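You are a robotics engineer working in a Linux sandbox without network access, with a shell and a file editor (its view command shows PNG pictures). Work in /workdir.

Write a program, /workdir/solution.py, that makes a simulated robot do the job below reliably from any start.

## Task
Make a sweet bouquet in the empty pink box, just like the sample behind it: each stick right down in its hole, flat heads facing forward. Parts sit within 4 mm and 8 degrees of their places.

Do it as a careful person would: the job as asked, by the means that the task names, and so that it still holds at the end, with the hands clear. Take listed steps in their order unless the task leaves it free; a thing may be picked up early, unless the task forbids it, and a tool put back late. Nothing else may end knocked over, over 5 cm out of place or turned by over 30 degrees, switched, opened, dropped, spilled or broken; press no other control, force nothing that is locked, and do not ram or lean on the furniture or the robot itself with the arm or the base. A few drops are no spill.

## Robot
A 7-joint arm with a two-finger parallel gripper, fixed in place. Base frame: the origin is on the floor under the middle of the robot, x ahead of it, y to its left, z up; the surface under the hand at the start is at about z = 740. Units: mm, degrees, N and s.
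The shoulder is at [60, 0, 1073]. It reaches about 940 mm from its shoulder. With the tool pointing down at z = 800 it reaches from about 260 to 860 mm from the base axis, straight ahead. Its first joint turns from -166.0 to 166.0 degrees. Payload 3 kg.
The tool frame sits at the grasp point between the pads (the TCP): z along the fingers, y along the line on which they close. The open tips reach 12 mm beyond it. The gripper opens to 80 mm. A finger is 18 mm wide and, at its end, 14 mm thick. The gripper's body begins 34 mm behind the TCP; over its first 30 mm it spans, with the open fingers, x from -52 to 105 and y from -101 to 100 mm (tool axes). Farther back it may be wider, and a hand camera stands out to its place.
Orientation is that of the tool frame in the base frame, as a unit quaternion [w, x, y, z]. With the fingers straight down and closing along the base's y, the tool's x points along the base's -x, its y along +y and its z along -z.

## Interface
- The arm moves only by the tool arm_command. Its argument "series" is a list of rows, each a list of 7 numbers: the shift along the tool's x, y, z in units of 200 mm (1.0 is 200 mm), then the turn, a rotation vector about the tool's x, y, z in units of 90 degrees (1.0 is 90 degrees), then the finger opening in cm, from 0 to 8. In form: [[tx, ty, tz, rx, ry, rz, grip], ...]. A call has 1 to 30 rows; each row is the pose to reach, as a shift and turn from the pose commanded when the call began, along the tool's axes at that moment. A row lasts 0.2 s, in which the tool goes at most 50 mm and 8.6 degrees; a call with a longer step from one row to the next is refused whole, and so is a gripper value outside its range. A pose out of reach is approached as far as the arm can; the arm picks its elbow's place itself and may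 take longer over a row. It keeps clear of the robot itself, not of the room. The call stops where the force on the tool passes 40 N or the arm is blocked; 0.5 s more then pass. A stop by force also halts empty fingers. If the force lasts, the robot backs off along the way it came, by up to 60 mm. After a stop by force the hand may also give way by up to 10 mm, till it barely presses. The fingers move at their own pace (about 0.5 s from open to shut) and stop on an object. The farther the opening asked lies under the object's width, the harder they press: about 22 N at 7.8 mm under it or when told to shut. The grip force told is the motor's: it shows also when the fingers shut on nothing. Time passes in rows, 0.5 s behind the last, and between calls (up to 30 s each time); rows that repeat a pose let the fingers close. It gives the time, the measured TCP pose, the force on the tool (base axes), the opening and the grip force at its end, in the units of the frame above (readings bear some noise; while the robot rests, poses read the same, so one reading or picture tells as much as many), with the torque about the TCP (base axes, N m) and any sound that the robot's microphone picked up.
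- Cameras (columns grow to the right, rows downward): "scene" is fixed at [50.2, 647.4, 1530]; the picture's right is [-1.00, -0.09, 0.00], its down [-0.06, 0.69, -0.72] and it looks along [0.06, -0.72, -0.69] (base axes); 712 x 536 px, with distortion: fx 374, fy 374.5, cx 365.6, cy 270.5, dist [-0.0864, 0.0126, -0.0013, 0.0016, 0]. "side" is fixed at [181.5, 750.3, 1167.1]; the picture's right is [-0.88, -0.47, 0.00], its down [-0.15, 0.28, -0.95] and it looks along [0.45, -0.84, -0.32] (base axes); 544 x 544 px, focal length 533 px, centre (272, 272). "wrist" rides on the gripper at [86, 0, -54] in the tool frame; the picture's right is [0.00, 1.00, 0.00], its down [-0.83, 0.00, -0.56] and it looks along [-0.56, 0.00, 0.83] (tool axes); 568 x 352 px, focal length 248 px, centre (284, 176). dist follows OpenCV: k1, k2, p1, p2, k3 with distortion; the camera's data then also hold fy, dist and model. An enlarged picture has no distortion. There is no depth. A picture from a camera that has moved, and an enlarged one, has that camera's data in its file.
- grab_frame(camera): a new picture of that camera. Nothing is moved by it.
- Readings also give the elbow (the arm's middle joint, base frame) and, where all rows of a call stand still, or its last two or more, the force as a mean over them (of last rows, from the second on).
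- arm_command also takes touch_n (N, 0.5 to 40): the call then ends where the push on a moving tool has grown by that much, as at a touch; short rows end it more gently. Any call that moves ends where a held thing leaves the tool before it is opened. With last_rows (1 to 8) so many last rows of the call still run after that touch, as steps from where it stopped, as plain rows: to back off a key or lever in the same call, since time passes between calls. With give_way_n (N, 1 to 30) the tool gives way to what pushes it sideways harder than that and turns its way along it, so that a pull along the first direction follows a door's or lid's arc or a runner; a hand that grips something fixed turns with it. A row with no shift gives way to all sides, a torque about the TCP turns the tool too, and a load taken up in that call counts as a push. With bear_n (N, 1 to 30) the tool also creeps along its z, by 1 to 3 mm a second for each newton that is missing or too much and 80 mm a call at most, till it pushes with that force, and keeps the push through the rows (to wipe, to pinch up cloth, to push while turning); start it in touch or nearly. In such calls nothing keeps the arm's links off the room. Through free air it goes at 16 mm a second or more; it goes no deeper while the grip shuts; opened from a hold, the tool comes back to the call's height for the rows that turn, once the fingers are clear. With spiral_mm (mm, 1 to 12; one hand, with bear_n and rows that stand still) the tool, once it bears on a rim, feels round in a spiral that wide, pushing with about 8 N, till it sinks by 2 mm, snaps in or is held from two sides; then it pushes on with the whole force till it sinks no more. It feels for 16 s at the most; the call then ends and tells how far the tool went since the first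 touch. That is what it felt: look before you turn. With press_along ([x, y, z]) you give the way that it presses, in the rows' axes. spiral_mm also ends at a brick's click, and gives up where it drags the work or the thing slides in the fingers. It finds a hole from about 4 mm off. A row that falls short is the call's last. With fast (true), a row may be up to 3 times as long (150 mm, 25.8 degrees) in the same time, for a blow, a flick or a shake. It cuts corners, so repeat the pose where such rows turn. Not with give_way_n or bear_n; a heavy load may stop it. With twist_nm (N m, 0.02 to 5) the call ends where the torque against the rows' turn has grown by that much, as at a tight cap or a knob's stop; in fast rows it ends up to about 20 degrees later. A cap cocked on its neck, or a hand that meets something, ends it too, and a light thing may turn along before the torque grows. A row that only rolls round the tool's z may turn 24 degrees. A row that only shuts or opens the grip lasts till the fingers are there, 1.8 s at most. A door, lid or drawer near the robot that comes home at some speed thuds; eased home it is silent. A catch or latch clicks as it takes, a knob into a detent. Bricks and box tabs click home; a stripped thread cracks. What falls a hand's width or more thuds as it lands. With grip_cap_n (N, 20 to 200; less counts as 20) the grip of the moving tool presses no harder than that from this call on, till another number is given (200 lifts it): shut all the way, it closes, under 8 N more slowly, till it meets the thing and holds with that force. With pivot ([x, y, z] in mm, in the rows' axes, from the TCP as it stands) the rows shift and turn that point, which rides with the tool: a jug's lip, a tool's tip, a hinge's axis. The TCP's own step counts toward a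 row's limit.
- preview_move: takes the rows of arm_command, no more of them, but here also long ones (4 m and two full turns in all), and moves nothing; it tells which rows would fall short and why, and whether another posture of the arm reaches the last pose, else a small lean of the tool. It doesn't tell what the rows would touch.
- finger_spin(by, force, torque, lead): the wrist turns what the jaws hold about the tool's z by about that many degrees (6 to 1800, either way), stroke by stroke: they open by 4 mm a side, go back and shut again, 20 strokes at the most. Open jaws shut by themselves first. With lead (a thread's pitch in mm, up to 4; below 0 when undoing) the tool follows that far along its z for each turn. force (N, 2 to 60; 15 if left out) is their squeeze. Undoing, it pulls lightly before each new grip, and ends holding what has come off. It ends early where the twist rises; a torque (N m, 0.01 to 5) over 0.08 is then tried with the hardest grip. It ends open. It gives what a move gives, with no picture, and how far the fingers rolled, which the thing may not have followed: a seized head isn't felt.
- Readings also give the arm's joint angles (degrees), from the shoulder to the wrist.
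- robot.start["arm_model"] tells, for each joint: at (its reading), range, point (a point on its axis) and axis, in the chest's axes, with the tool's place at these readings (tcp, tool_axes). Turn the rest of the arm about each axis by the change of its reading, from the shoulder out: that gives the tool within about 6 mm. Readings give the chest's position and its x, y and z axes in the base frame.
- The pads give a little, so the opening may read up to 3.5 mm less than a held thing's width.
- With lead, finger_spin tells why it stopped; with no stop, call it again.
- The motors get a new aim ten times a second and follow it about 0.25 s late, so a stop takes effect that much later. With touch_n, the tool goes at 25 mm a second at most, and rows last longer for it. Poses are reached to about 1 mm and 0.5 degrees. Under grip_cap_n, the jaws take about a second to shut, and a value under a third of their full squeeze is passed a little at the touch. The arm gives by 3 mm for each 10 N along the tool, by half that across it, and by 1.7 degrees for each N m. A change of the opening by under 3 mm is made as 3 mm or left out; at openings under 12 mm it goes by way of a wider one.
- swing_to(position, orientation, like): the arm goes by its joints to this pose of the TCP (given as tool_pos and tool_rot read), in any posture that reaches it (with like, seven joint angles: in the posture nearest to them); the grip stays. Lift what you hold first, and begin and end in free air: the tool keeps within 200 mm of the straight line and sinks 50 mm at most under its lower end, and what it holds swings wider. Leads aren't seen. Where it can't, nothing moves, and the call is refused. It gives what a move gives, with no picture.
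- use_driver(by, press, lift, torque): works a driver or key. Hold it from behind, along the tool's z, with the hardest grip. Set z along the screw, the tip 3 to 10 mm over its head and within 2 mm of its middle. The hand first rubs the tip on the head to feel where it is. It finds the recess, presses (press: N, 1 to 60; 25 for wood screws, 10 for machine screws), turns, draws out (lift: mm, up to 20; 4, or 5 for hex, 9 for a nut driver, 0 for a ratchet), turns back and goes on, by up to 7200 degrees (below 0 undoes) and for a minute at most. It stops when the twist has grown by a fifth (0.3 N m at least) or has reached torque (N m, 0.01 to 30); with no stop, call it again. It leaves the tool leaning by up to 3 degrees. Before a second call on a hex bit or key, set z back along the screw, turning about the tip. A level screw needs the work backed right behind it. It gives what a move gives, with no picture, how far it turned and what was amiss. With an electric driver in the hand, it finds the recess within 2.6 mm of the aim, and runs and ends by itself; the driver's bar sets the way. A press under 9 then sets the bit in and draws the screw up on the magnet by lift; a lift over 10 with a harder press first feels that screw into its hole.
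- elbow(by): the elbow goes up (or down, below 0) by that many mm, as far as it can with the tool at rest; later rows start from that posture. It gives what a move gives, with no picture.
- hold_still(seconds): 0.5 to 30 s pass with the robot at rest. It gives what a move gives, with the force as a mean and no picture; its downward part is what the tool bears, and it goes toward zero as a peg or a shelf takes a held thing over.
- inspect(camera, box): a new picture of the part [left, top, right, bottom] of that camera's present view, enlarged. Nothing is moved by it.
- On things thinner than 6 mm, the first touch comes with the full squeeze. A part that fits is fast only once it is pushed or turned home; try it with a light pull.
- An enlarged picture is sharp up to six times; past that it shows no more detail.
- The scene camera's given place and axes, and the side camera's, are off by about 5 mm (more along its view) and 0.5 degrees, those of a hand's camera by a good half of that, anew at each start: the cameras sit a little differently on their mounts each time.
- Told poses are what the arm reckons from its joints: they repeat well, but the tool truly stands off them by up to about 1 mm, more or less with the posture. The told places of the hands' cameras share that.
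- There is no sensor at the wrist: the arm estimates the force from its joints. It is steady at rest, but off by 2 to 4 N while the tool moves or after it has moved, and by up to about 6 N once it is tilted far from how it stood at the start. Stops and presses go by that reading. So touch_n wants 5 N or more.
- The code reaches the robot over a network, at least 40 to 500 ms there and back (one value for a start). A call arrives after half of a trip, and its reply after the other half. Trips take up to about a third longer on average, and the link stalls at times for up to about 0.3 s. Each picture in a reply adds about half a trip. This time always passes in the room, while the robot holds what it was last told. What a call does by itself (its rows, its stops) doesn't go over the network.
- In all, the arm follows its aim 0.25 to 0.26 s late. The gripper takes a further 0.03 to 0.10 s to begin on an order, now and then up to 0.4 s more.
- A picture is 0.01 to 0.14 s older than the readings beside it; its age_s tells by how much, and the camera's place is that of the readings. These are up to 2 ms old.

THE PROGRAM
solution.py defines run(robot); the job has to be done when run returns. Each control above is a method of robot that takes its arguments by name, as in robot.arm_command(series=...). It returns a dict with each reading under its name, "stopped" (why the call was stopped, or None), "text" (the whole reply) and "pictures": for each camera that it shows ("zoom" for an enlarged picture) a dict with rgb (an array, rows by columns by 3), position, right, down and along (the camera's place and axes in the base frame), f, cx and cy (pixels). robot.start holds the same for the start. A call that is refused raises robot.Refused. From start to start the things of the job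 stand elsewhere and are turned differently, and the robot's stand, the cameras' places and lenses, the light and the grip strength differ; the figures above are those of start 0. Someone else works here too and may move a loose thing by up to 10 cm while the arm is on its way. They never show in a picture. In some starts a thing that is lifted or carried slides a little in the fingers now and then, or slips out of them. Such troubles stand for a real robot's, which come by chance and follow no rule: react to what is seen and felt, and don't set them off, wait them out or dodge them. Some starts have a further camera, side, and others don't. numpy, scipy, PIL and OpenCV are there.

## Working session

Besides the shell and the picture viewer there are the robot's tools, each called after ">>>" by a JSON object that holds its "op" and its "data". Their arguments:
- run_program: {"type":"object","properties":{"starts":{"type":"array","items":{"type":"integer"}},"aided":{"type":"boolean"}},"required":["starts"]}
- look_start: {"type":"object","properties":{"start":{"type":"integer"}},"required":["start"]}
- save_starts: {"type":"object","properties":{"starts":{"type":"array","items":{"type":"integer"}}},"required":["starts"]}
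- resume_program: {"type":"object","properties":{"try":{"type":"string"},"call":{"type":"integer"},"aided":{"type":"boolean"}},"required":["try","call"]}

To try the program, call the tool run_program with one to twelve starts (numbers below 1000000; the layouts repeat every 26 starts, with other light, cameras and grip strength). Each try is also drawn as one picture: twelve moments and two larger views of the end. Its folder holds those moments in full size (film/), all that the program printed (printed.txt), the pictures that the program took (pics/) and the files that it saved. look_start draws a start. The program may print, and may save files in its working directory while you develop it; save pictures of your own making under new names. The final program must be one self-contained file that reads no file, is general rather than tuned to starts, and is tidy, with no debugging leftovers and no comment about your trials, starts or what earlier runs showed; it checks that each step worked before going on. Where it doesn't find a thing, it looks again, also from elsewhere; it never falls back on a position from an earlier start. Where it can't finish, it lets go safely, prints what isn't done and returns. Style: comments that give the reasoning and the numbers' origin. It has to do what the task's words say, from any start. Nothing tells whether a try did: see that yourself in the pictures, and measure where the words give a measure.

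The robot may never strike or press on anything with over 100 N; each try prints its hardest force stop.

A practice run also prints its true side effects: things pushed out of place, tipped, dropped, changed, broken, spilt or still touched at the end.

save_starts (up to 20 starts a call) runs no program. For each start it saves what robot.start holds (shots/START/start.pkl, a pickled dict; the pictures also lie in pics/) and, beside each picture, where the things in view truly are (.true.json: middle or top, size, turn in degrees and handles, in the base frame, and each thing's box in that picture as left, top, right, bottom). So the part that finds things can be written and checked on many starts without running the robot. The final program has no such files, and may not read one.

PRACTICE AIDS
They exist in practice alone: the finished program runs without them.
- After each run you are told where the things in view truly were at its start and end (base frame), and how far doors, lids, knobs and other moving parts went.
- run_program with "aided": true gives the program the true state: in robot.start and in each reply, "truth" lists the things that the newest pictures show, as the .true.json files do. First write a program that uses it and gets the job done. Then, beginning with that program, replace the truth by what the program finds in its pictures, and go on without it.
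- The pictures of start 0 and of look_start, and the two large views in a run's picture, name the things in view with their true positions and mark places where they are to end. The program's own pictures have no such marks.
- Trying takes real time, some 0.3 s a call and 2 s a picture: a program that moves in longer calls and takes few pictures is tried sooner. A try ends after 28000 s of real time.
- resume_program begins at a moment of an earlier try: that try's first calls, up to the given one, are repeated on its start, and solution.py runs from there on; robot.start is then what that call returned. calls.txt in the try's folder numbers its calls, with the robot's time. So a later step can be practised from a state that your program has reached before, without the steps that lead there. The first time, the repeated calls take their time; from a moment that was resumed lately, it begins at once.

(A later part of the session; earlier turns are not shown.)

```bash
cd /workdir && cat src/j_work.py src/k_run.py
```

```text
# ---------------------------------------------------------------- making the moves

TOUCH = 6.0         # N; the reading wanders by up to 4 N while the arm moves
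SEATED = (-8, 15)   # mm short of its seat that a stick in its hole may seem, if it has slid in the pads
# Where a stick's tip tries for its hole, the likeliest first: mostly along the way that it
# swings about the pads' line of closing. The countersink takes a tip that is 2.7 mm off, so
# these leave no gap.
PECKS = sorted(((4.5 * (along + aside % 2 / 2), 3.9 * aside) for along in range(-4, 5) for aside in range(-2, 3)),
               key=lambda peck: np.hypot(peck[0], 2 * peck[1]))[:13]


def log(*words):  # DEV
    print(*[np.round(w, 1) if isinstance(w, (float, np.ndarray, np.floating)) else w for w in words])  # DEV


class Worker(Surveyor):
    """Takes and places the sweets, and checks each step by eye and by touch."""

    def __init__(self, robot):
        super().__init__(robot)
        self.planner = Planner(self.arm, self.scene)
        self.focus = None       # the place of the work in hand
        self.checked = set()    # holes of the box that were looked at, with no mishap since

    def confirm(self, view, holder=None):
        """Holds a new view against the scene, and fits the block at hand anew unless its
        top is seen at under 20 degrees."""
        scene = self.scene
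        for sweet in scene.sweets:
            if view.frames(sweet.pose[:3, 3], -15) and view.scale(sweet.pose[:3, 3]) > 0.8:
                share, seen = colour_share(sweet, [view], [scene.blind(view, sweet)])
                if seen > 0.8 and share < 0.1 and not sweet.doubted:
                    sweet.doubted = True
                    raise Surprise(f"a {sweet} is no longer where it was", sweet.pose[:3, 3])
        if holder and angle_between(view.eye - holder.pose[:3, 3], EZ) < 70:
            before = holder.pose  # DEV
            fits = scene.refit_holder(holder, [view], known=True)
            log("   holder", fits, (holder.pose - before)[:2, 3], difference(holder.pose, before)[1])  # DEV
            if fits is False:
                raise Surprise(f"the {holder.name} is no longer where it was", holder.pose[:3, 3])

    def sight(self, sweet, holder=None):
        """Takes a picture and fits a sweet anew to it, unless it is hidden."""
        view = self.picture()
        self.confirm(view, holder)
        before = sweet.pose
        quality = self.scene.refit(sweet, [view], [self.scene.blind(view, sweet)])
        log("   sight", quality and quality * 100, (sweet.pose - before)[:3, 3], turn_of(before[:3, :3].T @ sweet.pose[:3, :3]))  # DEV
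        if quality is not None and quality < 0.2:
            sweet.pose = before
            raise Surprise(f"a {sweet} is not as it should be", before[:3, 3])

    def check_load(self, near):
        """Finds how the held sweet lies in the hand, in view of bare wood near a pose, since
        a stick hardly shows against the white box. Some grips hide the stick altogether."""
        load, obstacles = self.arm.load, self.scene.obstacles()
        if not unseen(load.sweet.kind, inverse(load.grip)[None])[0] and any(
                self.travel(tool, obstacles) for tool in backdrops(obstacles, near, load)[:9:3]):
            grip = stick_in_hand(self.picture(), load)
            load.grip = load.grip if grip is None else grip
            log("   load", grip is not None, "turn", turn_of(load.grip[:3, :3] @ load.taken[:3, :3].T), "tip", carry(load.grip, load.sweet.kind.tip) - carry(load.taken, load.sweet.kind.tip),  # DEV
                "w", self.arm.width(), "at", (self.arm.aim - near)[:3, 3].round())  # DEV

    def approach(self, tool, opening):
        """Goes to a pose with the fingers no wider than need be, and opens them there."""
        arm = self.arm
        if opening < arm.opening:
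            arm.grip(opening)
        if not self.travel(tool, self.scene.obstacles()):
            self.planner.failed.append(backed(tool, -HOVER))
            raise Surprise("the hand found no way to its work")
        if opening > arm.opening:
            arm.grip(opening)

    def pinch(self, move):
        """Looks at a sweet from close by, comes in round it and shuts the fingers on it."""
        arm, sweet = self.arm, move.sweet
        self.approach(backed(sweet.pose @ move.hold, HOVER), move.width + 2 * GAP)
        self.sight(sweet, sweet.holder)
        tool = sweet.pose @ move.hold
        arm.move(backed(tool, HOVER))
        arm.touch(tool, TOUCH + 2)
        there = difference(arm.measured(), tool)[0] < 3
        if there:
            arm.grip(0)
            off = (inverse(arm.measured()) @ tool)[:3, 3] * (1, 0, 1)       # the pads centre it between them
            arm.load = Load(sweet, shifted(inverse(move.hold), off), move.width)
        log("   shut", there, arm.width(), move.width, np.array(arm.reading["contact_force"]), (arm.measured() - tool)[:3, 3])  # DEV
        if not arm.holds():
            arm.load = None
            arm.grip(max(arm.width(), move.width) + 2 * GAP)
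            arm.move(backed(arm.aim, HOVER), step=15)
            self.planner.failed.append(tool)
            sweet.seen_close = False
            raise Surprise(f"the fingers did not get a {sweet} between them")
        self.scene.sweets.remove(sweet)

    def take(self, move):
        self.pinch(move)
        sweet = move.sweet
        sweet.holder = sweet.hole = None
        if not self.arm.move(shifted(self.arm.aim, move.out), step=15):
            raise Surprise(f"a {sweet} did not come up ({self.arm.reading['stopped']})")

    def lower(self, place, axis, force=TOUCH, past=2.5):
        """Lowers the held sweet by touch, to a little past its place; tells how far short it stays."""
        arm = self.arm
        arm.touch(shifted(place, -past * axis) @ inverse(arm.load.grip), force, step=1.5)
        if not arm.holds():
            raise Surprise(f"a {arm.load.sweet} slipped out of the fingers")
        short = (arm.measured() @ arm.load.grip - place)[:3, 3] @ axis
        log("   down", short, bool(arm.reading["stopped"]), np.array(arm.reading["contact_force"]))  # DEV
        return short

    def bring(self, spot):
        """Takes the held sweet to the way out of its spot."""
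        arm, load = self.arm, self.arm.load
        if not self.travel(shifted(spot.pose, spot.out) @ inverse(load.grip), self.scene.obstacles()):
            self.planner.failed.append(spot.pose @ inverse(load.grip))
            raise Surprise(f"the hand found no way with a {load.sweet}")
        if not arm.holds():
            raise Surprise(f"a {load.sweet} slipped out of the fingers", arm.aim[:3, 3])

    def peck(self, seat, axis):
        """Tries a stick in its hole, and tells how far short of its seat it stays. Only one that
        is well past the mouth gets a firmer push, as any other might fold over in the pads.
        If it stays out, or finds no bottom, it is lifted again."""
        self.arm.move(shifted(seat, (HOLE_DEPTH + 7) * axis) @ inverse(self.arm.load.grip), step=15)
        short = self.lower(seat, axis)
        if 3 < short < HOLE_DEPTH - 8:
            short = self.lower(seat, axis, force=2.5 * TOUCH)
        if short < -2:
            short = self.lower(seat, axis, past=2 - SEATED[0])
        if not SEATED[0] < short < SEATED[1]:
            self.arm.move(shifted(self.arm.aim, (HOLE_DEPTH + 7 - min(short, HOLE_DEPTH)) * axis), step=15)
        return short

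    def insert(self, spot):
        """Looks at the stick, then at the hole, and tries. A touch on the top tells how far the
        sweet has slid along its stick, so it looks and tries once more; then it pecks round about.
        If the top seems to sink meanwhile, the stick is folding over, and more pecks are no use."""
        arm, load, axis = self.arm, self.arm.load, unit(spot.out)
        in_holder, top = inverse(spot.holder.pose) @ spot.pose, 0
        for count, (along, aside) in enumerate([(0, 0), *PECKS]):
            if count < 2:
                self.check_load(shifted(spot.pose, spot.out) @ inverse(load.grip))
                self.bring(spot)
                self.confirm(self.picture(), spot.holder)
                spot.pose = spot.holder.pose @ in_holder
            mouth = frame_of(axis, arm.aim[:3, 1] + 0.01 * arm.aim[:3, 0])
            short = self.peck(shifted(spot.pose, carry(mouth, (along, aside, 0))), axis)
            if short <= SEATED[0]:
                break
            if short < SEATED[1]:
                load.sweet.fault = short / 3
                return
            self.checked.clear()
            if count == 0 and short > HOLE_DEPTH + 1.5:
                load.taken, load.grip = (grip @ pose(pos=(HOLE_DEPTH - short) * EZ) for grip in (load.taken, load.grip))
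            elif short < top - 3:
                break
            else:
                top = max(top, short)
        self.bring(spot)
        load.unsure = True
        raise Surprise(f"a {load.sweet} did not go into its hole")

    def release(self, place, holder=None, hole=None):
        arm, sweet = self.arm, self.arm.load.sweet
        opening, arm.load = arm.load.width + 2 * GAP, None
        arm.grip(opening)
        sweet.pose, sweet.holder, sweet.hole = place, holder, hole
        self.scene.sweets.append(sweet)
        arm.move(backed(arm.aim, HOVER), step=15)

    def lay(self, spot):
        """Lowers the held sweet till its head is on the table. A sloping stick touches first
        and turns in the pads; one that stays on end is left to topple."""
        arm, load = self.arm, self.arm.load
        self.bring(spot)
        fall = spot.pose[2, 3] - self.scene.table.z - load.sweet.kind.half[1] + 7
        if self.lower(shifted(spot.pose, -fall * EZ), EZ) > fall + 17 and not load.unsure:
            arm.move(shifted(arm.aim, spot.out), step=15)
            load.unsure = True
            raise Surprise(f"a {load.sweet} met something on its way down to the table")
        self.release(arm.measured() @ load.grip)
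        self.examine(load.sweet)

    def put(self, spot):
        load = self.arm.load
        sweet, self.focus = load.sweet, spot.pose[:3, 3]
        self.planner.detours[str(sweet)] += spot.holder is not self.scene.box
        if not spot.holder:
            self.lay(spot)
            return
        self.insert(spot)
        self.release(spot.pose, spot.holder, spot.hole)
        if sweet.kind is not BALL and not on_faces(sweet.kind, inverse(load.taken)):
            sweet.fault = max(sweet.fault, 1.1)     # only a grip on its faces squares a head
        self.sight(sweet)

    def right(self, move):
        """Pinches a sweet in its hole, by the faces if it has any, turns it to face forward
        and presses it home."""
        sweet, spot = move.sweet, move.spot
        self.planner.rightings[spot.hole] += 1
        self.checked.discard(spot.hole)
        in_holder = inverse(spot.holder.pose) @ spot.pose
        self.pinch(move)
        seat = spot.holder.pose @ in_holder
        self.arm.move(shifted(seat, 2 * unit(spot.out)) @ inverse(self.arm.load.grip))
        sweet.fault = self.lower(seat, unit(spot.out), 2 * TOUCH) / 3
        self.release(seat, spot.holder, spot.hole)

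    def drag(self, drag):
        """The force is held at a touch's while the hand goes along; at that the pads hold a
        head better than the table does."""
        arm, sweet = self.arm, drag.sweet
        self.planner.detours[str(sweet)] += 1
        self.approach(shifted(drag.tool, HOVER * EZ), 0)
        before = sweet.pose
        self.sight(sweet)
        tool = shifted(drag.tool, (sweet.pose - before)[:3, 3])
        arm.move(shifted(tool, HOVER * EZ))
        arm.touch(shifted(tool, -4 * EZ), TOUCH)
        landed = abs((arm.measured() - tool)[2, 3]) < 3
        log("   press", (arm.measured() - tool)[:3, 3])  # DEV
        if landed:
            down = (arm.aim[:3, :3].T @ -EZ).tolist()
            arm.follow(arm.path(arm.aim, shifted(arm.aim, drag.by), step=6), bear_n=TOUCH, press_along=down)
            arm.aim = arm.measured()
            log("   dragged", (arm.aim - tool)[:3, 3], arm.reading["stopped"], np.array(arm.reading["contact_force"]))  # DEV
            sweet.pose = pose(drag.place[:3, :3], sweet.pose[:3, 3] + (arm.aim - tool)[:3, 3] * (1, 1, 0))
        else:
            self.planner.failed.append(tool)
        arm.move(shifted(arm.aim, HOVER * EZ), step=15)
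        self.examine(sweet)

    def examine(self, sweet):
        """Looks from two sides at a sweet that has just been let go of on the table."""
        count, before = len(self.scene.sweets), sweet.pose  # DEV
        self.scene.review(sweet, self.close_views(sweet))
        log("   lies", (self.scene.sweets[-1].pose - before)[:3, 3], difference(self.scene.sweets[-1].pose, before)[1], self.scene.sweets[-1].quality * 100)  # DEV
        if str(sweet) in self.scene.lacking():
            raise Surprise(f"a {sweet} does not lie where it was left")

    def check_box(self):
        """Looks at the bouquet from above and from both sides. What is more than 3 mm too high,
        5 degrees turned or 3.6 mm off at its middle is at fault, which leaves a margin to the 4 mm
        and 8 degrees. Each stick rests against a side of its hole, so only a lean to the front or
        back can add to that."""
        scene, box = self.scene, self.scene.box
        self.focus = box.pose[:3, 3]
        views = [view for aside in (-20, 0, 20)
                 for view in self.look(carry(box.pose, 60 * EZ), 300, box.pose[:3, :3] @ turn(aside * EY) @ (0, -0.15, 1), 330)]
        if views and scene.refit_holder(box, views, known=True) is False:
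            raise Surprise("the box is no longer where it was")
        for sweet in [sweet for sweet in scene.sweets if sweet.holder is box]:
            quality = scene.refit(sweet, *scene.clear_views(sweet, views))
            if quality is not None and quality < 0.2:
                raise Surprise(f"a {sweet} is not in its place in the box")
            off = inverse(box.seat(sweet.hole, sweet.kind)) @ sweet.pose
            turned = 0 if sweet.kind is BALL else wrap(heading(off[:3, 0]), 180)
            log("   check", sweet.hole, quality and quality * 100, off[:3, 3], turned)  # DEV
            lever = (sweet.kind.reach + sweet.kind.half[2] - HOLE_DEPTH) / 2
            lean = np.hypot(off[1, 3] / (sweet.kind.reach - HOLE_DEPTH / 2), np.radians(PLAY))
            sweet.fault = max(off[2, 3] / 3, abs(turned) / 5, lever * lean / 3.6)
        self.checked = {sweet.hole for sweet in scene.sweets if scene.placed(sweet)}

    def step(self, move):
        self.focus = move.sweet.pose[:3, 3]
        log(describe(move))  # DEV
        if isinstance(move, Drag):
            self.drag(move)
        elif move.sweet.holder and (move.sweet.holder, move.sweet.hole) == (move.spot.holder, move.spot.hole):
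            self.right(move)
        else:
            if not self.arm.load:
                self.take(move)
            self.put(move.spot)

    def rise(self):
        """Draws the hand straight up, or else up and inward, to where it is clear of everything."""
        arm, obstacles = self.arm, self.scene.obstacles()
        if arm.load and not arm.holds():
            arm.load = None
        stations = stations_above(arm.aim)
        return any(self.travel(tool, obstacles) for tool in stations[stations[:, 2, 3] >= 1000])

    def work(self):
        """Moves on as long as there is a move. After a surprise the scene is looked over anew,
        and the box is checked whenever a row of it is full, while the hand can still get at it."""
        scene, surprise, stuck = self.scene, None, False
        self.survey()
        for _ in range(100):        # a plain run takes about 25 turns
            try:
                if surprise:
                    place, surprise = surprise.place if surprise.place is not None else self.focus, None
                    self.checked.clear()
                    self.rise()
                    self.survey(place)
                filled = {sweet.hole for sweet in scene.sweets if scene.placed(sweet)}
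                if not self.arm.load and any(set(row) <= filled and not set(row) <= self.checked for row in scene.box.rows()):
                    self.check_box()
                move = self.planner.next_move()
                if move:
                    stuck = False
                    self.step(move)
                elif stuck or not scene.unfilled():
                    return
                else:
                    stuck = True
                    self.planner.failed.clear()
                    self.rise()
                    self.survey()
            except Surprise as new:
                log("SURPRISE", new)  # DEV
                surprise = new

    def leave(self):
        """Lays down whatever is still in the hand, and takes the hand away."""
        arm = self.arm
        if arm.holds():
            arm.load.unsure = True
            move = self.planner.route([arm.load.sweet], [], aside=True)
            if move:
                self.put(move.spot)
        if arm.holds():         # no good place was found: straight down, till it rests on something
            arm.touch(shifted(arm.aim, (self.scene.table.z - arm.aim[2, 3]) * EZ), TOUCH)
            self.release(arm.measured() @ arm.load.grip)
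        self.rise()


def run(robot):
    worker = Worker(robot)
    try:
        worker.work()
    except (Unfinished, Surprise, robot.Refused) as reason:
        print(f"Stopped: {reason}.")
    scene = worker.scene
    for _ in range(3 if scene.table and scene.table.found else 0):
        try:
            worker.leave()
            break
        except (Surprise, robot.Refused) as reason:
            print(f"While leaving: {reason}.")
    for hole in scene.free_holes(scene.sample):
        print(f"Not done: the sample's hole {hole} could not be read.")
    for hole in scene.unfilled():
        print(f"Not done: the {scene.wanted(hole)} for hole {hole} is not in its place.")
    amiss = [sweet for sweet in scene.sweets if sweet.fault > 1.25 and scene.placed(sweet)]
    for sweet in amiss:
        print(f"Not sure: the {sweet} in hole {sweet.hole} may stand too high or turned.")
    if scene.pattern and not scene.unfilled() and not amiss:
        print(f"The bouquet is made: {len(scene.pattern)} sweets stand as in the sample.")
```

```bash
cd /workdir && cat exp_work.py mk.sh mem.py rv.py | head -220
```

```text
import pickle,time,traceback,sys,os,glob
def describe(m):
    if isinstance(m,Drag): return f"{m.sweet} DRAG {np.round(m.by[:2])} lean {angle_between(m.tool[:3,2],-EZ):.0f} cost {m.cost:.1f}"
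    t0=m.sweet.pose@m.hold; t1=m.spot.pose@m.hold
    c=np.abs(m.hold[:3,1]); fam='stick' if m.width<5 else 'ball' if m.sweet.kind is BALL else 'face' if c[1]>.9 else 'long' if c[2]>.9 else 'edge'
    src='loose' if not m.sweet.holder else m.sweet.holder.name+str(m.sweet.hole)
    return f"{m.sweet} {src}->{m.spot.holder.name if m.spot.holder else 'table'} {m.spot.hole} {fam} tilt {angle_between(m.hold[:3,2],-EZ):.0f} lean {angle_between(t0[:3,2],-EZ):.0f},{angle_between(t1[:3,2],-EZ):.0f} cost {m.cost:.1f}"
PICS=[]; STATES=[]; CALLS=[]
def state(S):
    sc=S.scene; hs=[h for h in sc.holders() if h.name!='plinth']
    def H(h): return None if h is None or h not in hs else hs.index(h)
    def sw(s): return (s.kind.name,s.colour,s.pose,H(s.holder),s.hole,s.quality)
    L=S.arm.load
    return dict(error=S.camera.error,wood=S.camera.wood,z=sc.table.z,holders=[(h.name,h.pose) for h in hs],sweets=[sw(s) for s in sc.sweets+sc.pattern],
        flags=[(s.fault,s.seen_close) for s in sc.sweets+sc.pattern],aim=S.arm.aim,opening=S.arm.opening,reading={k:v for k,v in S.arm.reading.items() if k!='pictures'},
        load=L and (sw(L.sweet),L.grip,L.taken,L.width,L.unsure),failed=list(S.planner.failed),detours=dict(S.planner.detours),rightings=dict(S.planner.rightings),
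        calls=getattr(S.robot,'calls',0),pics=len(PICS))
def restore(S,W,table):
    sc=S.scene; t=Table.__new__(Table); t.__dict__.update(table); t.z=W['z']; sc.table=t; H=[]
    for n,p in W['holders']:
        if n=='plinth': continue
        h={'box':sc.box,'sample':sc.sample}.get(n) or stand(); h.pose=p; H.append(h)
        if n=='stand': sc.stands.append(h)
    K={k.name:k for k in KINDS}
    def sw(k,c,p,h,hole,q):
        s=Sweet(K[k],c,p,None if h is None else H[h],hole); s.quality=q; return s
    for e,f in zip(W['sweets'],W.get('flags') or [(False,True)]*99):
        s=sw(*e); s.fault,s.seen_close=f; (sc.pattern if s.holder is sc.sample else sc.sweets).append(s)
    S.camera.error,S.camera.wood,S.camera.calibrated=W['error'],W['wood'],True
    if 'opening' in W:
        S.arm.aim,S.arm.opening,S.arm.reading=W['aim'],W['opening'],W['reading']
        if W['load']: L=S.arm.load=Load(sw(*W['load'][0]),W['load'][1],W['load'][3]); L.taken,L.unsure=W['load'][2],W['load'][4]
        S.planner.failed,S.planner.detours,S.planner.rightings=W['failed'],Counter(W['detours']),Counter(W['rightings'])
class Proxy:
    def __init__(self,robot): self._r,self.calls,self.start,self.Refused=robot,0,robot.start,robot.Refused
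    def __getattr__(self,name):
        f=getattr(self._r,name)
        def call(**k):
            self.calls+=1; r=f(**k); CALLS.append((name,k,{a:b for a,b in r.items() if a not in ('pictures','text')})); return r
        return call
LAST={}
def true_things(robot):
    T=robot.grab_frame(camera='scene').get('truth')
    if isinstance(T,dict): T=T.get('things',T)
    return T or []
def watch(robot):
    if 'truth' not in robot.start: return
    T=true_things(robot); old=LAST.get('T'); LAST['T']=T
    for t in T if old else []:
        d=min([np.linalg.norm(np.subtract(t['centre'],o['centre'])) for o in old if o['name']==t['name']],default=999)
        if d>4: print('      TRUE moved',t['name'],t['centre'],'yaw',t['yaw'],'tilt',t['tilt'],round(d))
def verdict(robot,sc):
    if 'truth' not in robot.start or sc.box.pose is None: return ''
    T=true_things(robot); b=[t for t in T if 'box' in t['name']][0]; box=bouquet_box('b'); box.pose=pose(sc.box.pose[:3,:3],(*b['centre'][:2],785)); out=[]; worst=[0,0,0]
    for s in sc.pattern:
        seat=box.seat(s.hole,s.kind); c=carry(seat,(s.kind.half[2]-s.kind.reach)/2*EZ)
        t=min([t for t in T if t['name'].startswith(s.kind.name)],key=lambda t:np.linalg.norm(t['centre']-c),default=None)
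        if t is None: out.append(f'{s.hole}:unseen'); continue
        e=(t['centre']-c)@box.pose[:3,:3]; dt=t['tilt']-angle_between(seat[:3,2],EZ); dy=0 if s.kind is BALL else wrap(t['yaw']-b['yaw'],180)
        print('   TRUE',s.hole,s,e.round(1),'tilt',round(dt,1),'yaw',dy); worst=np.maximum(worst,[np.linalg.norm(e),abs(dt),abs(dy)])
        if np.linalg.norm(e)>4 or abs(dy)>6: out.append(f'{s.hole}:{np.linalg.norm(e):.1f}/{dy:.0f}')
    return f'TRUE worst {np.round(worst,1)} {out}'
SHAKE=False
def shake(S,k,rng=np.random.default_rng()):
    sc=S.scene
    if S.arm.load: return
    if k in (0,8,18): h=sc.box
    elif k in (3,12): h=sc.stands[k%2]
    elif k==5:
        for s in sc.sweets:
            if not s.holder:
                for _ in range(50):
                    p=shifted(s.pose,rng.uniform(40,100)*turn(rng.uniform(0,360)*EZ)@EX)
                    if sc.obstacles([s]).sweet_room(s.kind,shifted(p,5*EZ)[None])[0]>3 and sc.table.inside(p[:3,3])>60: print('SHAKE',s,(p-s.pose)[:2,3].round()); s.pose=p; break
        return
    else: return
    for _ in range(300):
        p=h.pose@pose(turn(rng.uniform(-15,15)*EZ),rng.uniform(15,100)*turn(rng.uniform(0,360)*EZ)@EX); rim=carry(p,h.outline()[0])-20*EZ
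        if min(o.distance(rim).min() for o in sc.holders() if o is not h)>10 and sc.table.distance(rim).min()>10 and all(np.linalg.norm(rim[:,None,:2]-s.body()[:,:2],axis=-1).min()>5 for s in sc.sweets if not s.holder):
            print('SHAKE',h.name,(p-h.pose)[:2,3].round(),difference(p,h.pose)[1].round())
            for s in sc.sweets:
                if s.holder is h: s.pose=p@inverse(h.pose)@s.pose
            h.pose=p; return
final_run=run
def run(robot):
    t0=time.time(); out=sys.stdout; sys.stdout=open('log.txt','w',buffering=1); np.set_printoptions(suppress=True,linewidth=200)
    robot=Proxy(robot); init,winit,survey,nextm=View.__init__,Worker.__init__,Worker.survey,Planner.next_move; me=[]; mode=MODE
    if isinstance(mode,tuple):
        OLD=pickle.load(open(f'/workdir/runs/{mode[0]}/states.pkl','rb')); robot.start=OLD['start']; old=next(w for w in OLD['states'] if w['calls']==mode[1]); robot.calls=mode[1]
    def keep(self,picture,camera,opening,load=None):
        init(self,picture,camera,opening,load); PICS.append((picture,opening,load and (load.sweet.kind.name,load.sweet.colour,load.grip,load.taken,load.width)))
    def born(self,r): winit(self,r); me.append(self)
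    def save(): pickle.dump(dict(start=robot.start,states=STATES,calls=CALLS,table=me[0].scene.table.__dict__),open('states.pkl','wb'))
    def first(self,*a):
        if self.scene.table is None and mode=='pre':
            keys=pickle.load(open('/workdir/v/keys.pkl','rb')); now=np.r_[robot.start['joint angles'],robot.start['pictures']['wrist']['rgb'].mean((0,1))]
            W=pickle.load(open(f'/workdir/v/w/full{keys[min(keys,key=lambda k:np.abs(np.array(k)-now).sum())]}.pkl','rb')); restore(self,dict(W,z=W['table']['z']),W['table']); return
        if self.scene.table is None and isinstance(mode,tuple): restore(self,old,OLD['table']); return
        t=time.time(); n=len(PICS); survey(self,*a); log('SURVEY',*a,'pics',n,len(PICS),round(time.time()-t),'s lacking',self.scene.lacking(self.arm.load),[f'{s} {np.round(s.pose[:3,3])} q{s.quality:.2f}' for s in self.scene.sweets if not s.holder])
    def plan(self):
        if len(STATES)>48: raise Unfinished('dev cap')
        if SHAKE: shake(me[0],len(STATES))
        watch(robot); STATES.append(state(me[0])); save(); t=time.time(); m=nextm(self); print(f'#{len(STATES)-1} call {robot.calls} pic {len(PICS)} plan {time.time()-t:.0f}s',end=' ' if m else '\n'); return m
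    View.__init__,Worker.__init__,Worker.survey,Planner.next_move=keep,born,first,plan
    err=''
    try: final_run(robot)
    except Exception as e: print(traceback.format_exc()); err=repr(e)
    S=me[0]; last=open('log.txt').read().splitlines()[-1][:100]
    try: err+=verdict(robot,S.scene)
    except Exception as e: print(traceback.format_exc())
    sys.stdout=out; STATES.append(state(S)); save(); pickle.dump(PICS,open('pics.pkl','wb'))
    L=open('log.txt').read().splitlines()
    print('t',round(time.time()-t0),'MB',__import__('resource').getrusage(0).ru_maxrss//1000,'pics',len(PICS),'steps',len(STATES),'surprises',sum('SURPRISE' in l for l in L),'unfilled',S.scene.unfilled(),err,last)
#!/bin/bash
# mk.sh [MODE] : dev build; MODE = None | "'pre'" | "('017_start1',123)"
cd /workdir; (cat src/*.py exp_work.py; echo "MODE=${1:-None}") > solution.py; python3 -m py_compile solution.py && wc -l solution.py
import sys,resource,tracemalloc
from rv import *
r=Run(sys.argv[1],False); S=r.at(int(sys.argv[2])); t=time.time()
print('before',resource.getrusage(0).ru_maxrss/1e3)
m=S.planner.next_move(); print(m and describe(m),round(time.time()-t),'s peak',resource.getrusage(0).ru_maxrss/1e3)
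from dev import *
import lib
exec(open('/workdir/exp_work.py').read().split('class Proxy')[0])
class R: pass
class Run:
    def __init__(self,d,pics=True):
        self.D=pickle.load(open(f'/workdir/runs/{d}/states.pkl','rb')); self.states=self.D['states']
        self.P=pickle.load(open(f'/workdir/runs/{d}/pics.pkl','rb')) if pics else None
    def at(self,k):
        r=R(); r.start=self.D['start']; S=Worker(r); restore(S,self.states[k],self.D['table']); return S
    def view(self,i,S):
        p,o,l=self.P[i]; L=None
        if l: L=Load(Sweet({k.name:k for k in KINDS}[l[0]],l[1],None),l[2],l[4]); L.taken=l[3]
        v=View(p,S.camera,o,L); v.load=L; return v
def dots(im,v,pts,k,col=(0,255,0),r=1):
    for p in v.project(pts): cv2.circle(im,tuple(int(c) for c in np.clip((p+.5)*k-.5,-9999,9999).round()),r,col,-1)
def overlay(v,S,k=2,sweets=True):
    im=draw(v,S.scene.sweets if sweets else [],k)
    for h in S.scene.holders():
        if h.name!='plinth':
            dots(im,v,carry(h.pose,h.outline()[0]),k)
            dots(im,v,carry(h.pose,(h.holes[:,None,:3,3]+MOUTH_RADIUS*ring(1,1,12)[:,[0,2,1]]).reshape(-1,3)),k)
    return im
```

```bash
cd /workdir && sed -n 335,380p src/i_plan.py; cat runs/032_start24/log.txt | cut -c1-170 | head -90
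```

```text
    def picks(self, sweet, obstacles):
        """The grips by which a sweet can be taken from where it is, and its way out."""
        if self.arm.load:
            return Grips([inverse(self.arm.load.grip)], [self.arm.load.width], [0.0]), None
        found, out = grips_of(sweet.kind)[:0], way_out(sweet, obstacles)
        for choices in (plain_choices, tight_choices):
            if out is not None and (choices is plain_choices or not sweet.holder and found.costs.min(initial=99) > DETOUR):
                grips = grips_of(sweet.kind, choices)
                grips = grips.best(rate_grips(obstacles, grips, sweet.pose, out) + self.shunned(sweet.pose @ grips.holds), 120)
                found = (found + grips).best(0, 120)
        return found, out

    def seats(self, sweet, holder, holes, obstacles):
        """In the box a flat head faces forward, with either face; elsewhere it may turn freely."""
        kind = sweet.kind
        spins = range(0, 360, 180 if holder is self.scene.box and kind is not BALL else 30)
        above = kind.body[kind.body[:, 2] > HOLE_DEPTH + 5 - kind.reach]
        spots = [Spot(holder.seat(hole, kind) @ pose(turn(spin * EZ)), holder, hole) for hole in holes for spin in spins
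                 if hole in self.scene.free_holes(holder) or (holder, hole) == (sweet.holder, sweet.hole)]
        return [spot for spot in spots if (obstacles.to_all(
            carry(spot.pose, above[:, :3]) + np.array([0, 0.5, 1])[:, None, None] * spot.out) - above[:, 3]).min() > 0]

    def goals(self, sweet, holes, obstacles):
        return self.seats(sweet, self.scene.box, [hole for hole in holes if str(self.scene.wanted(hole)) == str(sweet)], obstacles)

    def stand_spots(self, sweet, goals, obstacles):
        """Holes of the stands in which a sweet can be taken anew, by a grip that suits a goal.
        One that is only put aside has no goal yet, and any plain grip will do."""
        spots = [spot for block in self.scene.stands for spot in self.seats(sweet, block, self.scene.free_holes(block), obstacles)]
        grips = grips_of(sweet.kind).best(0, 60)
        grips = grips.best(np.min([rate_grips(obstacles, grips, goal.pose, goal.out) for goal in goals] or [0], 0),
                           30 if sweet.kind is BALL else 8)
        costs = costs_at(spots, grips, obstacles)
        return priced(spots, (costs if goals else np.minimum(costs, DETOUR)) + DETOUR * (1 + self.detours[str(sweet)] / 2))

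    def open_table(self, kind, rots, obstacles):
        """Poses of a sweet, turned in these ways, on parts of the table near the box where
        there is nothing else within 120 mm."""
        table = self.scene.table
        heads = lattice(np.arange(-800, 801, 60), np.arange(-800, 801, 60), [table.z + 1])
        radius = np.linalg.norm(heads[:, :2], axis=1)
        heads = heads[(radius > 380) & (radius < 760) & (table.inside(heads) > 100)]
        around = lattice(span(-120, 120, 30), span(-120, 120, 30), [50])
        heads = heads[obstacles.to_all(heads[:, None] + around, 40).min(1) > 25]
        heads = heads[np.argsort(np.linalg.norm(heads - self.scene.box.pose[:3, 3], axis=1))[:12:2]]
SHAKE box [-18.  18.] 13.0
#0 call 1 pic 0 plan 6s pink swirl DRAG [-69.  58.] lean 30 cost 129.8
   sight 87.5 [ 0.   0.3 -0. ] [-0.1  0.3 -0. ]
      stop 3.9 [1.6 0.2 0.5]
   press [ 0.   0.9 -0.1]
   dragged [-68.   57.8  -0.4] None [ 4.1 -1.9  5.3]
   lies [-1.5 -0.6  0. ] 0.4 81.2
      TRUE moved swirl lollipop [679.0, 514.0, 746.0] yaw -137.0 tilt 90 91
#1 call 14 pic 3 plan 6s pink bow DRAG [-15. -26.] lean 10 cost 19.1
      settle 34.8 23.0
   sight 27.8 [-0.9  0.7 -0. ] [-0.3 -0.   0. ]
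      stop 3.6 [0.8 0.1 0.6]
   press [ 0.5  0.3 -0.7]
   dragged [-15.  -24.9  -4.1] None [2.  0.8 6.8]
      settle 45.8 28.3
   lies [ 428.9 -217.5   -5.6] 16.0 81.2
SURPRISE a pink bow does not lie where it was left
SURVEY [239.7 784.2 751.8] pics 6 11 43 s lacking [] ['red ball [586. 143. 754.] q0.72', 'orange toffee [802. 216. 751.] q0.78', 'yellow ball [707. 126. 754.] q0.85', 'or
      TRUE moved bow pick [255.0, 765.0, 748.0] yaw 43.0 tilt 90 10
      TRUE moved toffee pick [308.0, 801.0, 747.0] yaw 88.0 tilt 90 12
#2 call 40 pic 11 plan 3s green ball stand8->box 3 ball tilt 15 lean 16,17 cost 0.5
   holder True [-0.  -0.9] 0.0
   sight 100.0 [ 0.2 -0.3 -0.2] [-0.1 -0.3 -0. ]
   shut True 26.4 27.1 [ 0.3 -1.5  0. ] [-0.3 -0.1 -0.4]
   load True turn [-0.2 -0.6  0.1] tip [-0.7  0.2 -0.1] w 26.4 at [ 0. 40. 60.]
   holder True [0.1 0.2] 0.1
   down 0.2 False [ 1.2 -1.8  3.6]
   sight 85.0 [-1.4 -0.  -0. ] [-1.2 -0.4 -0. ]
SHAKE stand [38.  5.] 11.0
      TRUE moved ball lollipop [477.0, 469.0, 794.0] yaw -105.0 tilt 3 194
      TRUE moved purple ball lollipop [242.0, 583.0, 785.0] yaw -48.0 tilt 1 999
#3 call 57 pic 15 plan 3s red ball stand6->box 1 ball tilt 15 lean 16,7 cost 0.5
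SURPRISE a purple ball is no longer where it was
SURVEY [289.2 579.4 810.6] pics 16 19 15 s lacking [] ['red ball [589. 141. 754.] q0.72', 'orange toffee [802. 216. 751.] q0.78', 'yellow ball [707. 126. 754.] q0.85', 'o
#4 call 67 pic 19 plan 3s red ball stand6->box 1 ball tilt 0 lean 0,14 cost 0.0
   holder True [ 0.1 -0.3] 0.0
   sight 92.5 [ 0.3  0.  -0.2] [ 0.2 -0.2  0. ]
   shut True 25.3 27.1 [ 0.1  0.4 -0.4] [ 0.3  0.4 -0.1]
      settle 32.1 22.8
   load True turn [ 0.1  0.4 -0. ] tip [ 0.5 -0.1  0. ] w 25.2 at [40.  0. -0.]
   holder True [ 0.4 -0.1] 0.0
   down -0.6 False [-1.3  0.7  2.4]
   sight 82.5 [ 0.7  0.6 -0.3] [ 0.4 -0.8  0. ]
SHAKE red ball [ 12. -66.]
SHAKE orange toffee [-45. -53.]
SHAKE yellow ball [50. 70.]
SHAKE orange toffee [-72.  29.]
SHAKE pink swirl [ 16. -41.]
      TRUE moved ball lollipop [555.0, 488.0, 792.0] yaw -2.0 tilt 17 80
      TRUE moved stick rack [647.0, 264.0, 758.0] yaw -41.0 tilt 0 999
#5 call 86 pic 23 plan 5s pink swirl DRAG [ 120. -208.] lean 0 cost 50.2
SURPRISE a pink swirl is no longer where it was
SURVEY [670.3 501.1 746.2] pics 24 35 88 s lacking [] ['pink swirl [652. 543. 746.] q0.89', 'orange toffee [803. 216. 750.] q0.83', 'orange toffee [364. 799. 747.] q0.72'
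      TRUE moved ball lollipop [732.0, 126.0, 753.0] yaw -91.0 tilt 90 122
#6 call 117 pic 35 plan 3s yellow ball stand8->box 2 ball tilt 15 lean 15,13 cost 0.5
   holder True [-1.4 -2.1] 0.0
   sight 97.5 [-0.2  0.1 -0.2] [-0.1  0.2  0. ]
   shut True 26.4 27.1 [-0.4 -1.5 -0.6] [ 0.3 -0.4  0.5]
   load True turn [ 0.  -1.1  0.3] tip [-1.3 -0.1 -0. ] w 26.4 at [-0. 40. 60.]
   holder True [ 0.2 -0.4] 0.0
   down -0.4 True [-1.5 -0.3  0.6]
   sight 80.0 [ 1.5  0.5 -0.6] [1.4 0.1 0.1]
      TRUE moved ball lollipop [518.0, 478.0, 793.0] yaw -77.0 tilt 10 38
#7 call 136 pic 39 plan 6s red ball loose->box 5 ball tilt 75 lean 19,89 cost 12.5
      settle 67.3 16.8
   sight 82.5 [ 0.5 -1.2 -0. ] [-1.2  1.3  0. ]
   shut True 25.8 27.1 [-0.1  0.6 -1.3] [-0.3 -0.2  0.1]
   load False turn [0. 0. 0.] tip [0. 0. 0.] w 25.8 at [ 0. 40. 60.]
   holder True [ 0.1 -0.4] 0.0
   down -1.9 False [ 2.8 -1.9  3.9]
   sight 100.0 [-1.2 -0.5 -1.2] [-1.3 -0.2 -0. ]
SHAKE box [-23. -68.] 8.0
      TRUE moved ball lollipop [402.0, 450.0, 792.0] yaw 110.0 tilt 17 77
#8 call 157 pic 43 plan 8s yellow ball loose->table None ball tilt 90 lean 4,0 cost 18.8
   sight 97.5 [-0.2  0.  -0. ] [ 0.  -0.2  0. ]
   shut True 25.7 27.1 [ 0.4  0.2 -0.1] [-0.1  0.1 -0.3]
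      stop 9.7 [-0.5  0.6 -0.1]
   down 7.2 True [-0.4  0.9 -0.6]
   lies [-0.7  0.  -0.2] 8.8 82.1
      TRUE moved ball lollipop [-46.0, 580.0, 753.0] yaw 90.0 tilt 90 468
#9 call 177 pic 46 plan 5s yellow ball loose->stand 6 ball tilt 75 lean 18,75 cost 14.5
      settle 36.0 9.2
SURPRISE a yellow ball is no longer where it was
SURVEY [-20.4 580.  753.8] pics 47 54 55 s lacking [] ['pink swirl [653. 541. 746.] q0.89', 'orange toffee [803. 216. 750.] q0.83', 'orange toffee [366. 798. 747.] q0.72'
      TRUE moved ball lollipop [39.0, 535.0, 749.0] yaw 22.0 tilt 79 96
#10 call 196 pic 54 plan 5s yellow ball loose->stand 8 ball tilt 75 lean 6,75 cost 14.3
   sight 87.5 [ 0.4 -0.5 -0. ] [1.  0.3 0.1]
   shut True 25.7 27.1 [0.7 0.1 0.6] [-0.4  0.4 -0. ]
SURPRISE the arm was stopped on its way (stopped in row 6: the held thing left the tool; the commanded pose is now the measured one)
SURVEY [ 66.2 537.7 822.4] pics 55 60 30 s lacking [] ['pink swirl [653. 541. 746.] q0.89', 'orange toffee [803. 216. 750.] q0.83', 'orange toffee [367. 799. 747.] q0.72'
```

```bash
cd /workdir && cat src/c_things.py | head -110; cat dev.py | head -60
```

```text
# ---------------------------------------------------------------- the things of the job
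# All sizes are in mm and were measured on the kit itself in enlarged pictures.

TABLE_Z = 740.0             # told; the calibration on the box refines it
REACH = 1020.0              # from the base's axis; nothing farther off can be fetched
STICK_RADIUS = 2.25
TIP_RADIUS = 1.7
HOLE_DEPTH = 30.0
PLINTH_HEIGHT = 34.0        # the sample stands on one
MOUTH_RADIUS = 5.2          # the holes are countersunk
PLAY = 2.6                  # degrees by which a stick can lean toward each side of its square hole


def ring(rx, rz, count=32):
    a = np.arange(count) * 2 * np.pi / count
    return np.c_[rx * np.cos(a), np.zeros(count), rz * np.sin(a)]


def both_faces(points, half):
    return np.r_[points + half * EY, points - half * EY]


def ball_head():
    k = np.arange(300) + 0.5            # a golden-angle spiral covers a sphere evenly
    z = 1 - k / 150
    return [13.6 * np.c_[np.sqrt(1 - z * z) * np.cos(2.4 * k), np.sqrt(1 - z * z) * np.sin(2.4 * k), z]]


def swirl_head():
    layers = [(20, 0), (20, 3), (19.2, 5), (17, 6), (11, 6), (4, 6)]
    return [np.vstack([both_faces(ring(r, r, int(2.4 * r)), half) for r, half in layers])]


def toffee_head():
    """A pillow: full thickness in the middle, flat at the seams."""
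    u, v = lattice(span(-1, 1, 0.25), span(-1, 1, 0.15)).T
    half = 0.5 + 6.5 * np.sqrt(1 - u ** 2) * (1 - v ** 2) ** 0.8
    x, z = u * (15.5 + v ** 2), 28.5 * v
    return [np.r_[np.c_[x, half, z], np.c_[x, -half, z]]]


def star_head():
    """Five kites round the middle."""
    kite = np.array([[0, 0, 0], [-7, 0, 9.7], [0, 0, 24.2], [7, 0, 9.7], [0, 0, 0]])
    kite = np.vstack([kite[:-1] + s * np.diff(kite, axis=0) for s in (0, 0.33, 0.67)])
    return [np.r_[kite, both_faces(kite, 6)] @ turn(72 * k * EY) for k in range(5)]


def bow_head():
    loops = [ring(10, 9, 20) + side * 12.5 * EX for side in (-1, 1)]
    return [np.r_[loop, both_faces(loop, 6.5)] for loop in loops] + [both_faces(ring(4, 7, 8), 8)]


class Kind:
    """A sort of sweet. Its frame is in the middle of the head: z up the stick, y out of the
    flat face. `reach` is the way from there to the stick's tip; the head is given as convex
    parts."""

    def __init__(self, name, colours, reach, parts):
        self.name, self.colours, self.reach, self.parts = name, colours, reach, parts
        head = np.vstack(parts)
        self.head = head[np.unique(np.round(head / 4), axis=0, return_index=True)[1]]
        self.half = np.abs(head).max(0)
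        self.tip = -reach * EZ
        self.neck = -head[:, 2].min()
        stick = span(-reach + STICK_RADIUS, -self.neck, 4)[:, None] * EZ
        # the whole sweet as small balls (x, y, z, radius), for clearances
        self.body = np.r_[np.c_[self.head, np.full(len(self.head), 0.3)],
                          np.c_[stick, np.full(len(stick), STICK_RADIUS)]]


BALL = Kind("ball", ("red", "yellow", "green", "purple"), 64.5, ball_head())
SWIRL = Kind("swirl", ("blue", "pink"), 100.0, swirl_head())
BOW = Kind("bow", ("pink",), 46.0, bow_head())
TOFFEE = Kind("toffee", ("orange",), 141.5, toffee_head())
STAR = Kind("star", ("gold",), 140.0, star_head())
KINDS = (BALL, SWIRL, BOW, TOFFEE, STAR)
SORTS = [(kind, colour) for kind in KINDS for colour in kind.colours]


class Holder:
    """A block with holes. Its frame is in the middle of its top, with -y to the front. A
    hole's frame is in its mouth, with z out of it and y as the holder's."""

    def __init__(self, name, size, holes, shade):
        self.name, self.size, self.shade = name, np.array(size, float), shade
        self.holes = np.array([pose(turn(fan * EY), (x, y, 0)) for x, y, fan in holes])
        self.pose = None

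    def seat(self, hole, kind):
        """The pose of a sweet that stands right down in a hole and faces forward."""
        return self.pose @ self.holes[hole] @ pose(pos=(kind.reach - HOLE_DEPTH) * EZ)

    def rows(self):
        """The holes row by row, from the front."""
        return [list(row) for _, row in itertools.groupby(range(len(self.holes)), lambda hole: self.holes[hole, 1, 3])]

    def distance(self, points):
        """Signed distance from the block."""
        local = (points - self.pose[:3, 3]) @ self.pose[:3, :3] + self.size[2] / 2 * EZ
        return box_distance(np.abs(local) - self.size / 2)

    def corners(self):
        """The four lower corners, then the four upper ones."""
        x, y, z = self.size
        return carry(self.pose, lattice([-z, 0], [-y / 2, y / 2], [-x / 2, x / 2])[:, ::-1])

    def may_hide(self, point, eye):
        """False if both lie outside the same face."""
import glob,pickle,sys,time
src=''.join(open(f).read() for f in sorted(glob.glob('/workdir/src/*.py')))
import os
if not os.environ.get('DEV_NOBUILD'): open('/workdir/lib.py','w').write(src)
from lib import *
import lib
np.set_printoptions(precision=1,suppress=True,linewidth=170)
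def mont(ims,n,fn='v/a.png',scale=1):
    ims=list(ims); h=max(i.shape[0] for i in ims); w=max(i.shape[1] for i in ims)
    ims=[np.pad(i,((0,h-i.shape[0]),(0,w-i.shape[1]),(0,0))) for i in ims]
    while len(ims)%n: ims.append(np.zeros_like(ims[0]))
    m=np.vstack([np.hstack(ims[i:i+n]) for i in range(0,len(ims),n)])[:,:,::-1]
    if scale!=1: m=cv2.resize(m,None,fx=scale,fy=scale,interpolation=cv2.INTER_AREA)
    cv2.imwrite(fn,m)
PAL=dict(wood=(90,70,40),dark=(40,20,20),white=(220,220,220),gold=(200,150,0),yellow=(255,255,0),red=(255,0,0),pink=(255,130,200),purple=(140,0,220),blue=(0,80,255),green=(0,200,0),orange=(255,120,0))
def labels(v):
    im=np.zeros_like(v.rgb)
    for k,c in PAL.items(): im[v.mask(k)>0]=c
    im[v.hidden>0]=im[v.hidden>0]//2+np.array([0,60,60],np.uint8)
    return im
def load8(s):
    st,out=pickle.load(open(f'runs/008_start{s}/survey.pkl','rb'))
    cam=Camera(W["start"]["pictures"]["wrist"]); return st,cam,[View(o[3],cam,80) for o in out]

def draw(v,sweets,k=2,im=None):
    im=cv2.resize(v.rgb if im is None else im,None,fx=k,fy=k,interpolation=cv2.INTER_CUBIC)
    for s in sweets:
        if not v.frames(s.pose[:3,3],120): continue
        P,n=head_outline(v,s)
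        for p in v.project(carry(s.pose,np.r_[P,span(-s.kind.reach+(30 if s.holder else 0),-s.kind.neck,6)[:,None]*EZ])): cv2.circle(im,tuple(int(c) for c in np.clip((p+.5)*k-.5,-9999,9999).round()),1,(0,255,255),-1)
    return im
def crop(v,s,half=36,size=240,im=None):
    k=size/(2*half*v.scale(s.pose[:3,3])); big=draw(v,[s],k,im); p=((v.project(s.pose[:3,3])+.5)*k).astype(int)
    big=np.pad(big,((size,size),(size,size),(0,0))); return big[p[1]+size//2:p[1]+size//2+size,p[0]+size//2:p[0]+size//2+size]

def loadw(d,views=True):
    W=pickle.load(open(f'runs/{d}/world.pkl','rb')); cam=Camera(W["start"]["pictures"]["wrist"]); cam.wood=W['wood']; cam.error=W['error']; cam.calibrated=True
    return W,cam,[View(p,cam,o) for p,o in W['pics']] if views else None

import json
def truth(s):
    th={}
    for f in glob.glob(f'/workdir/shots/{s}/pics/*.true.json'):
        for t in json.load(open(f))['things']: th[(t['name'],tuple(t['centre']))]=t
    return list(th.values())
def centre(s): return carry(s.pose,(s.kind.half[2]-s.kind.reach)/2*EZ)
def scene_of(d,raw=False):
    import os; fn=f"/workdir/v/w/{d.split('start')[1]}.pkl"
    W=pickle.load(open(fn if d in WORLDS and not raw and os.path.exists(fn) else f'/workdir/runs/{d}/world.pkl','rb')); sc=Scene(Kinematics(W['start']))
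    t=Table.__new__(Table); t.z=W['z']; t.edges=W['edges']; t.walls=[e for e in t.edges if e[1]>0]; t.pillars=W['pillars']
    t.axes=np.c_[t.edges[1][0],t.edges[3][0],EZ]
    t.to_pillar=t.STEP*(ndimage.distance_transform_edt(1-t.pillars)-ndimage.distance_transform_edt(t.pillars)); sc.table=t
    H=[]
    for n,p in W['holders']:
        h={'box':sc.box,'sample':sc.sample}.get(n) or stand(); h.pose=p; H.append(h)
        if n=='stand': sc.stands.append(h)
    K={k.name:k for k in KINDS}
    for k,c,p,h,hole,q in W['sweets']:
        s=Sweet(K[k],c,p,None if h is None else H[h],hole); s.quality=q
        (sc.pattern if s.holder is sc.sample else sc.sweets).append(s)
```

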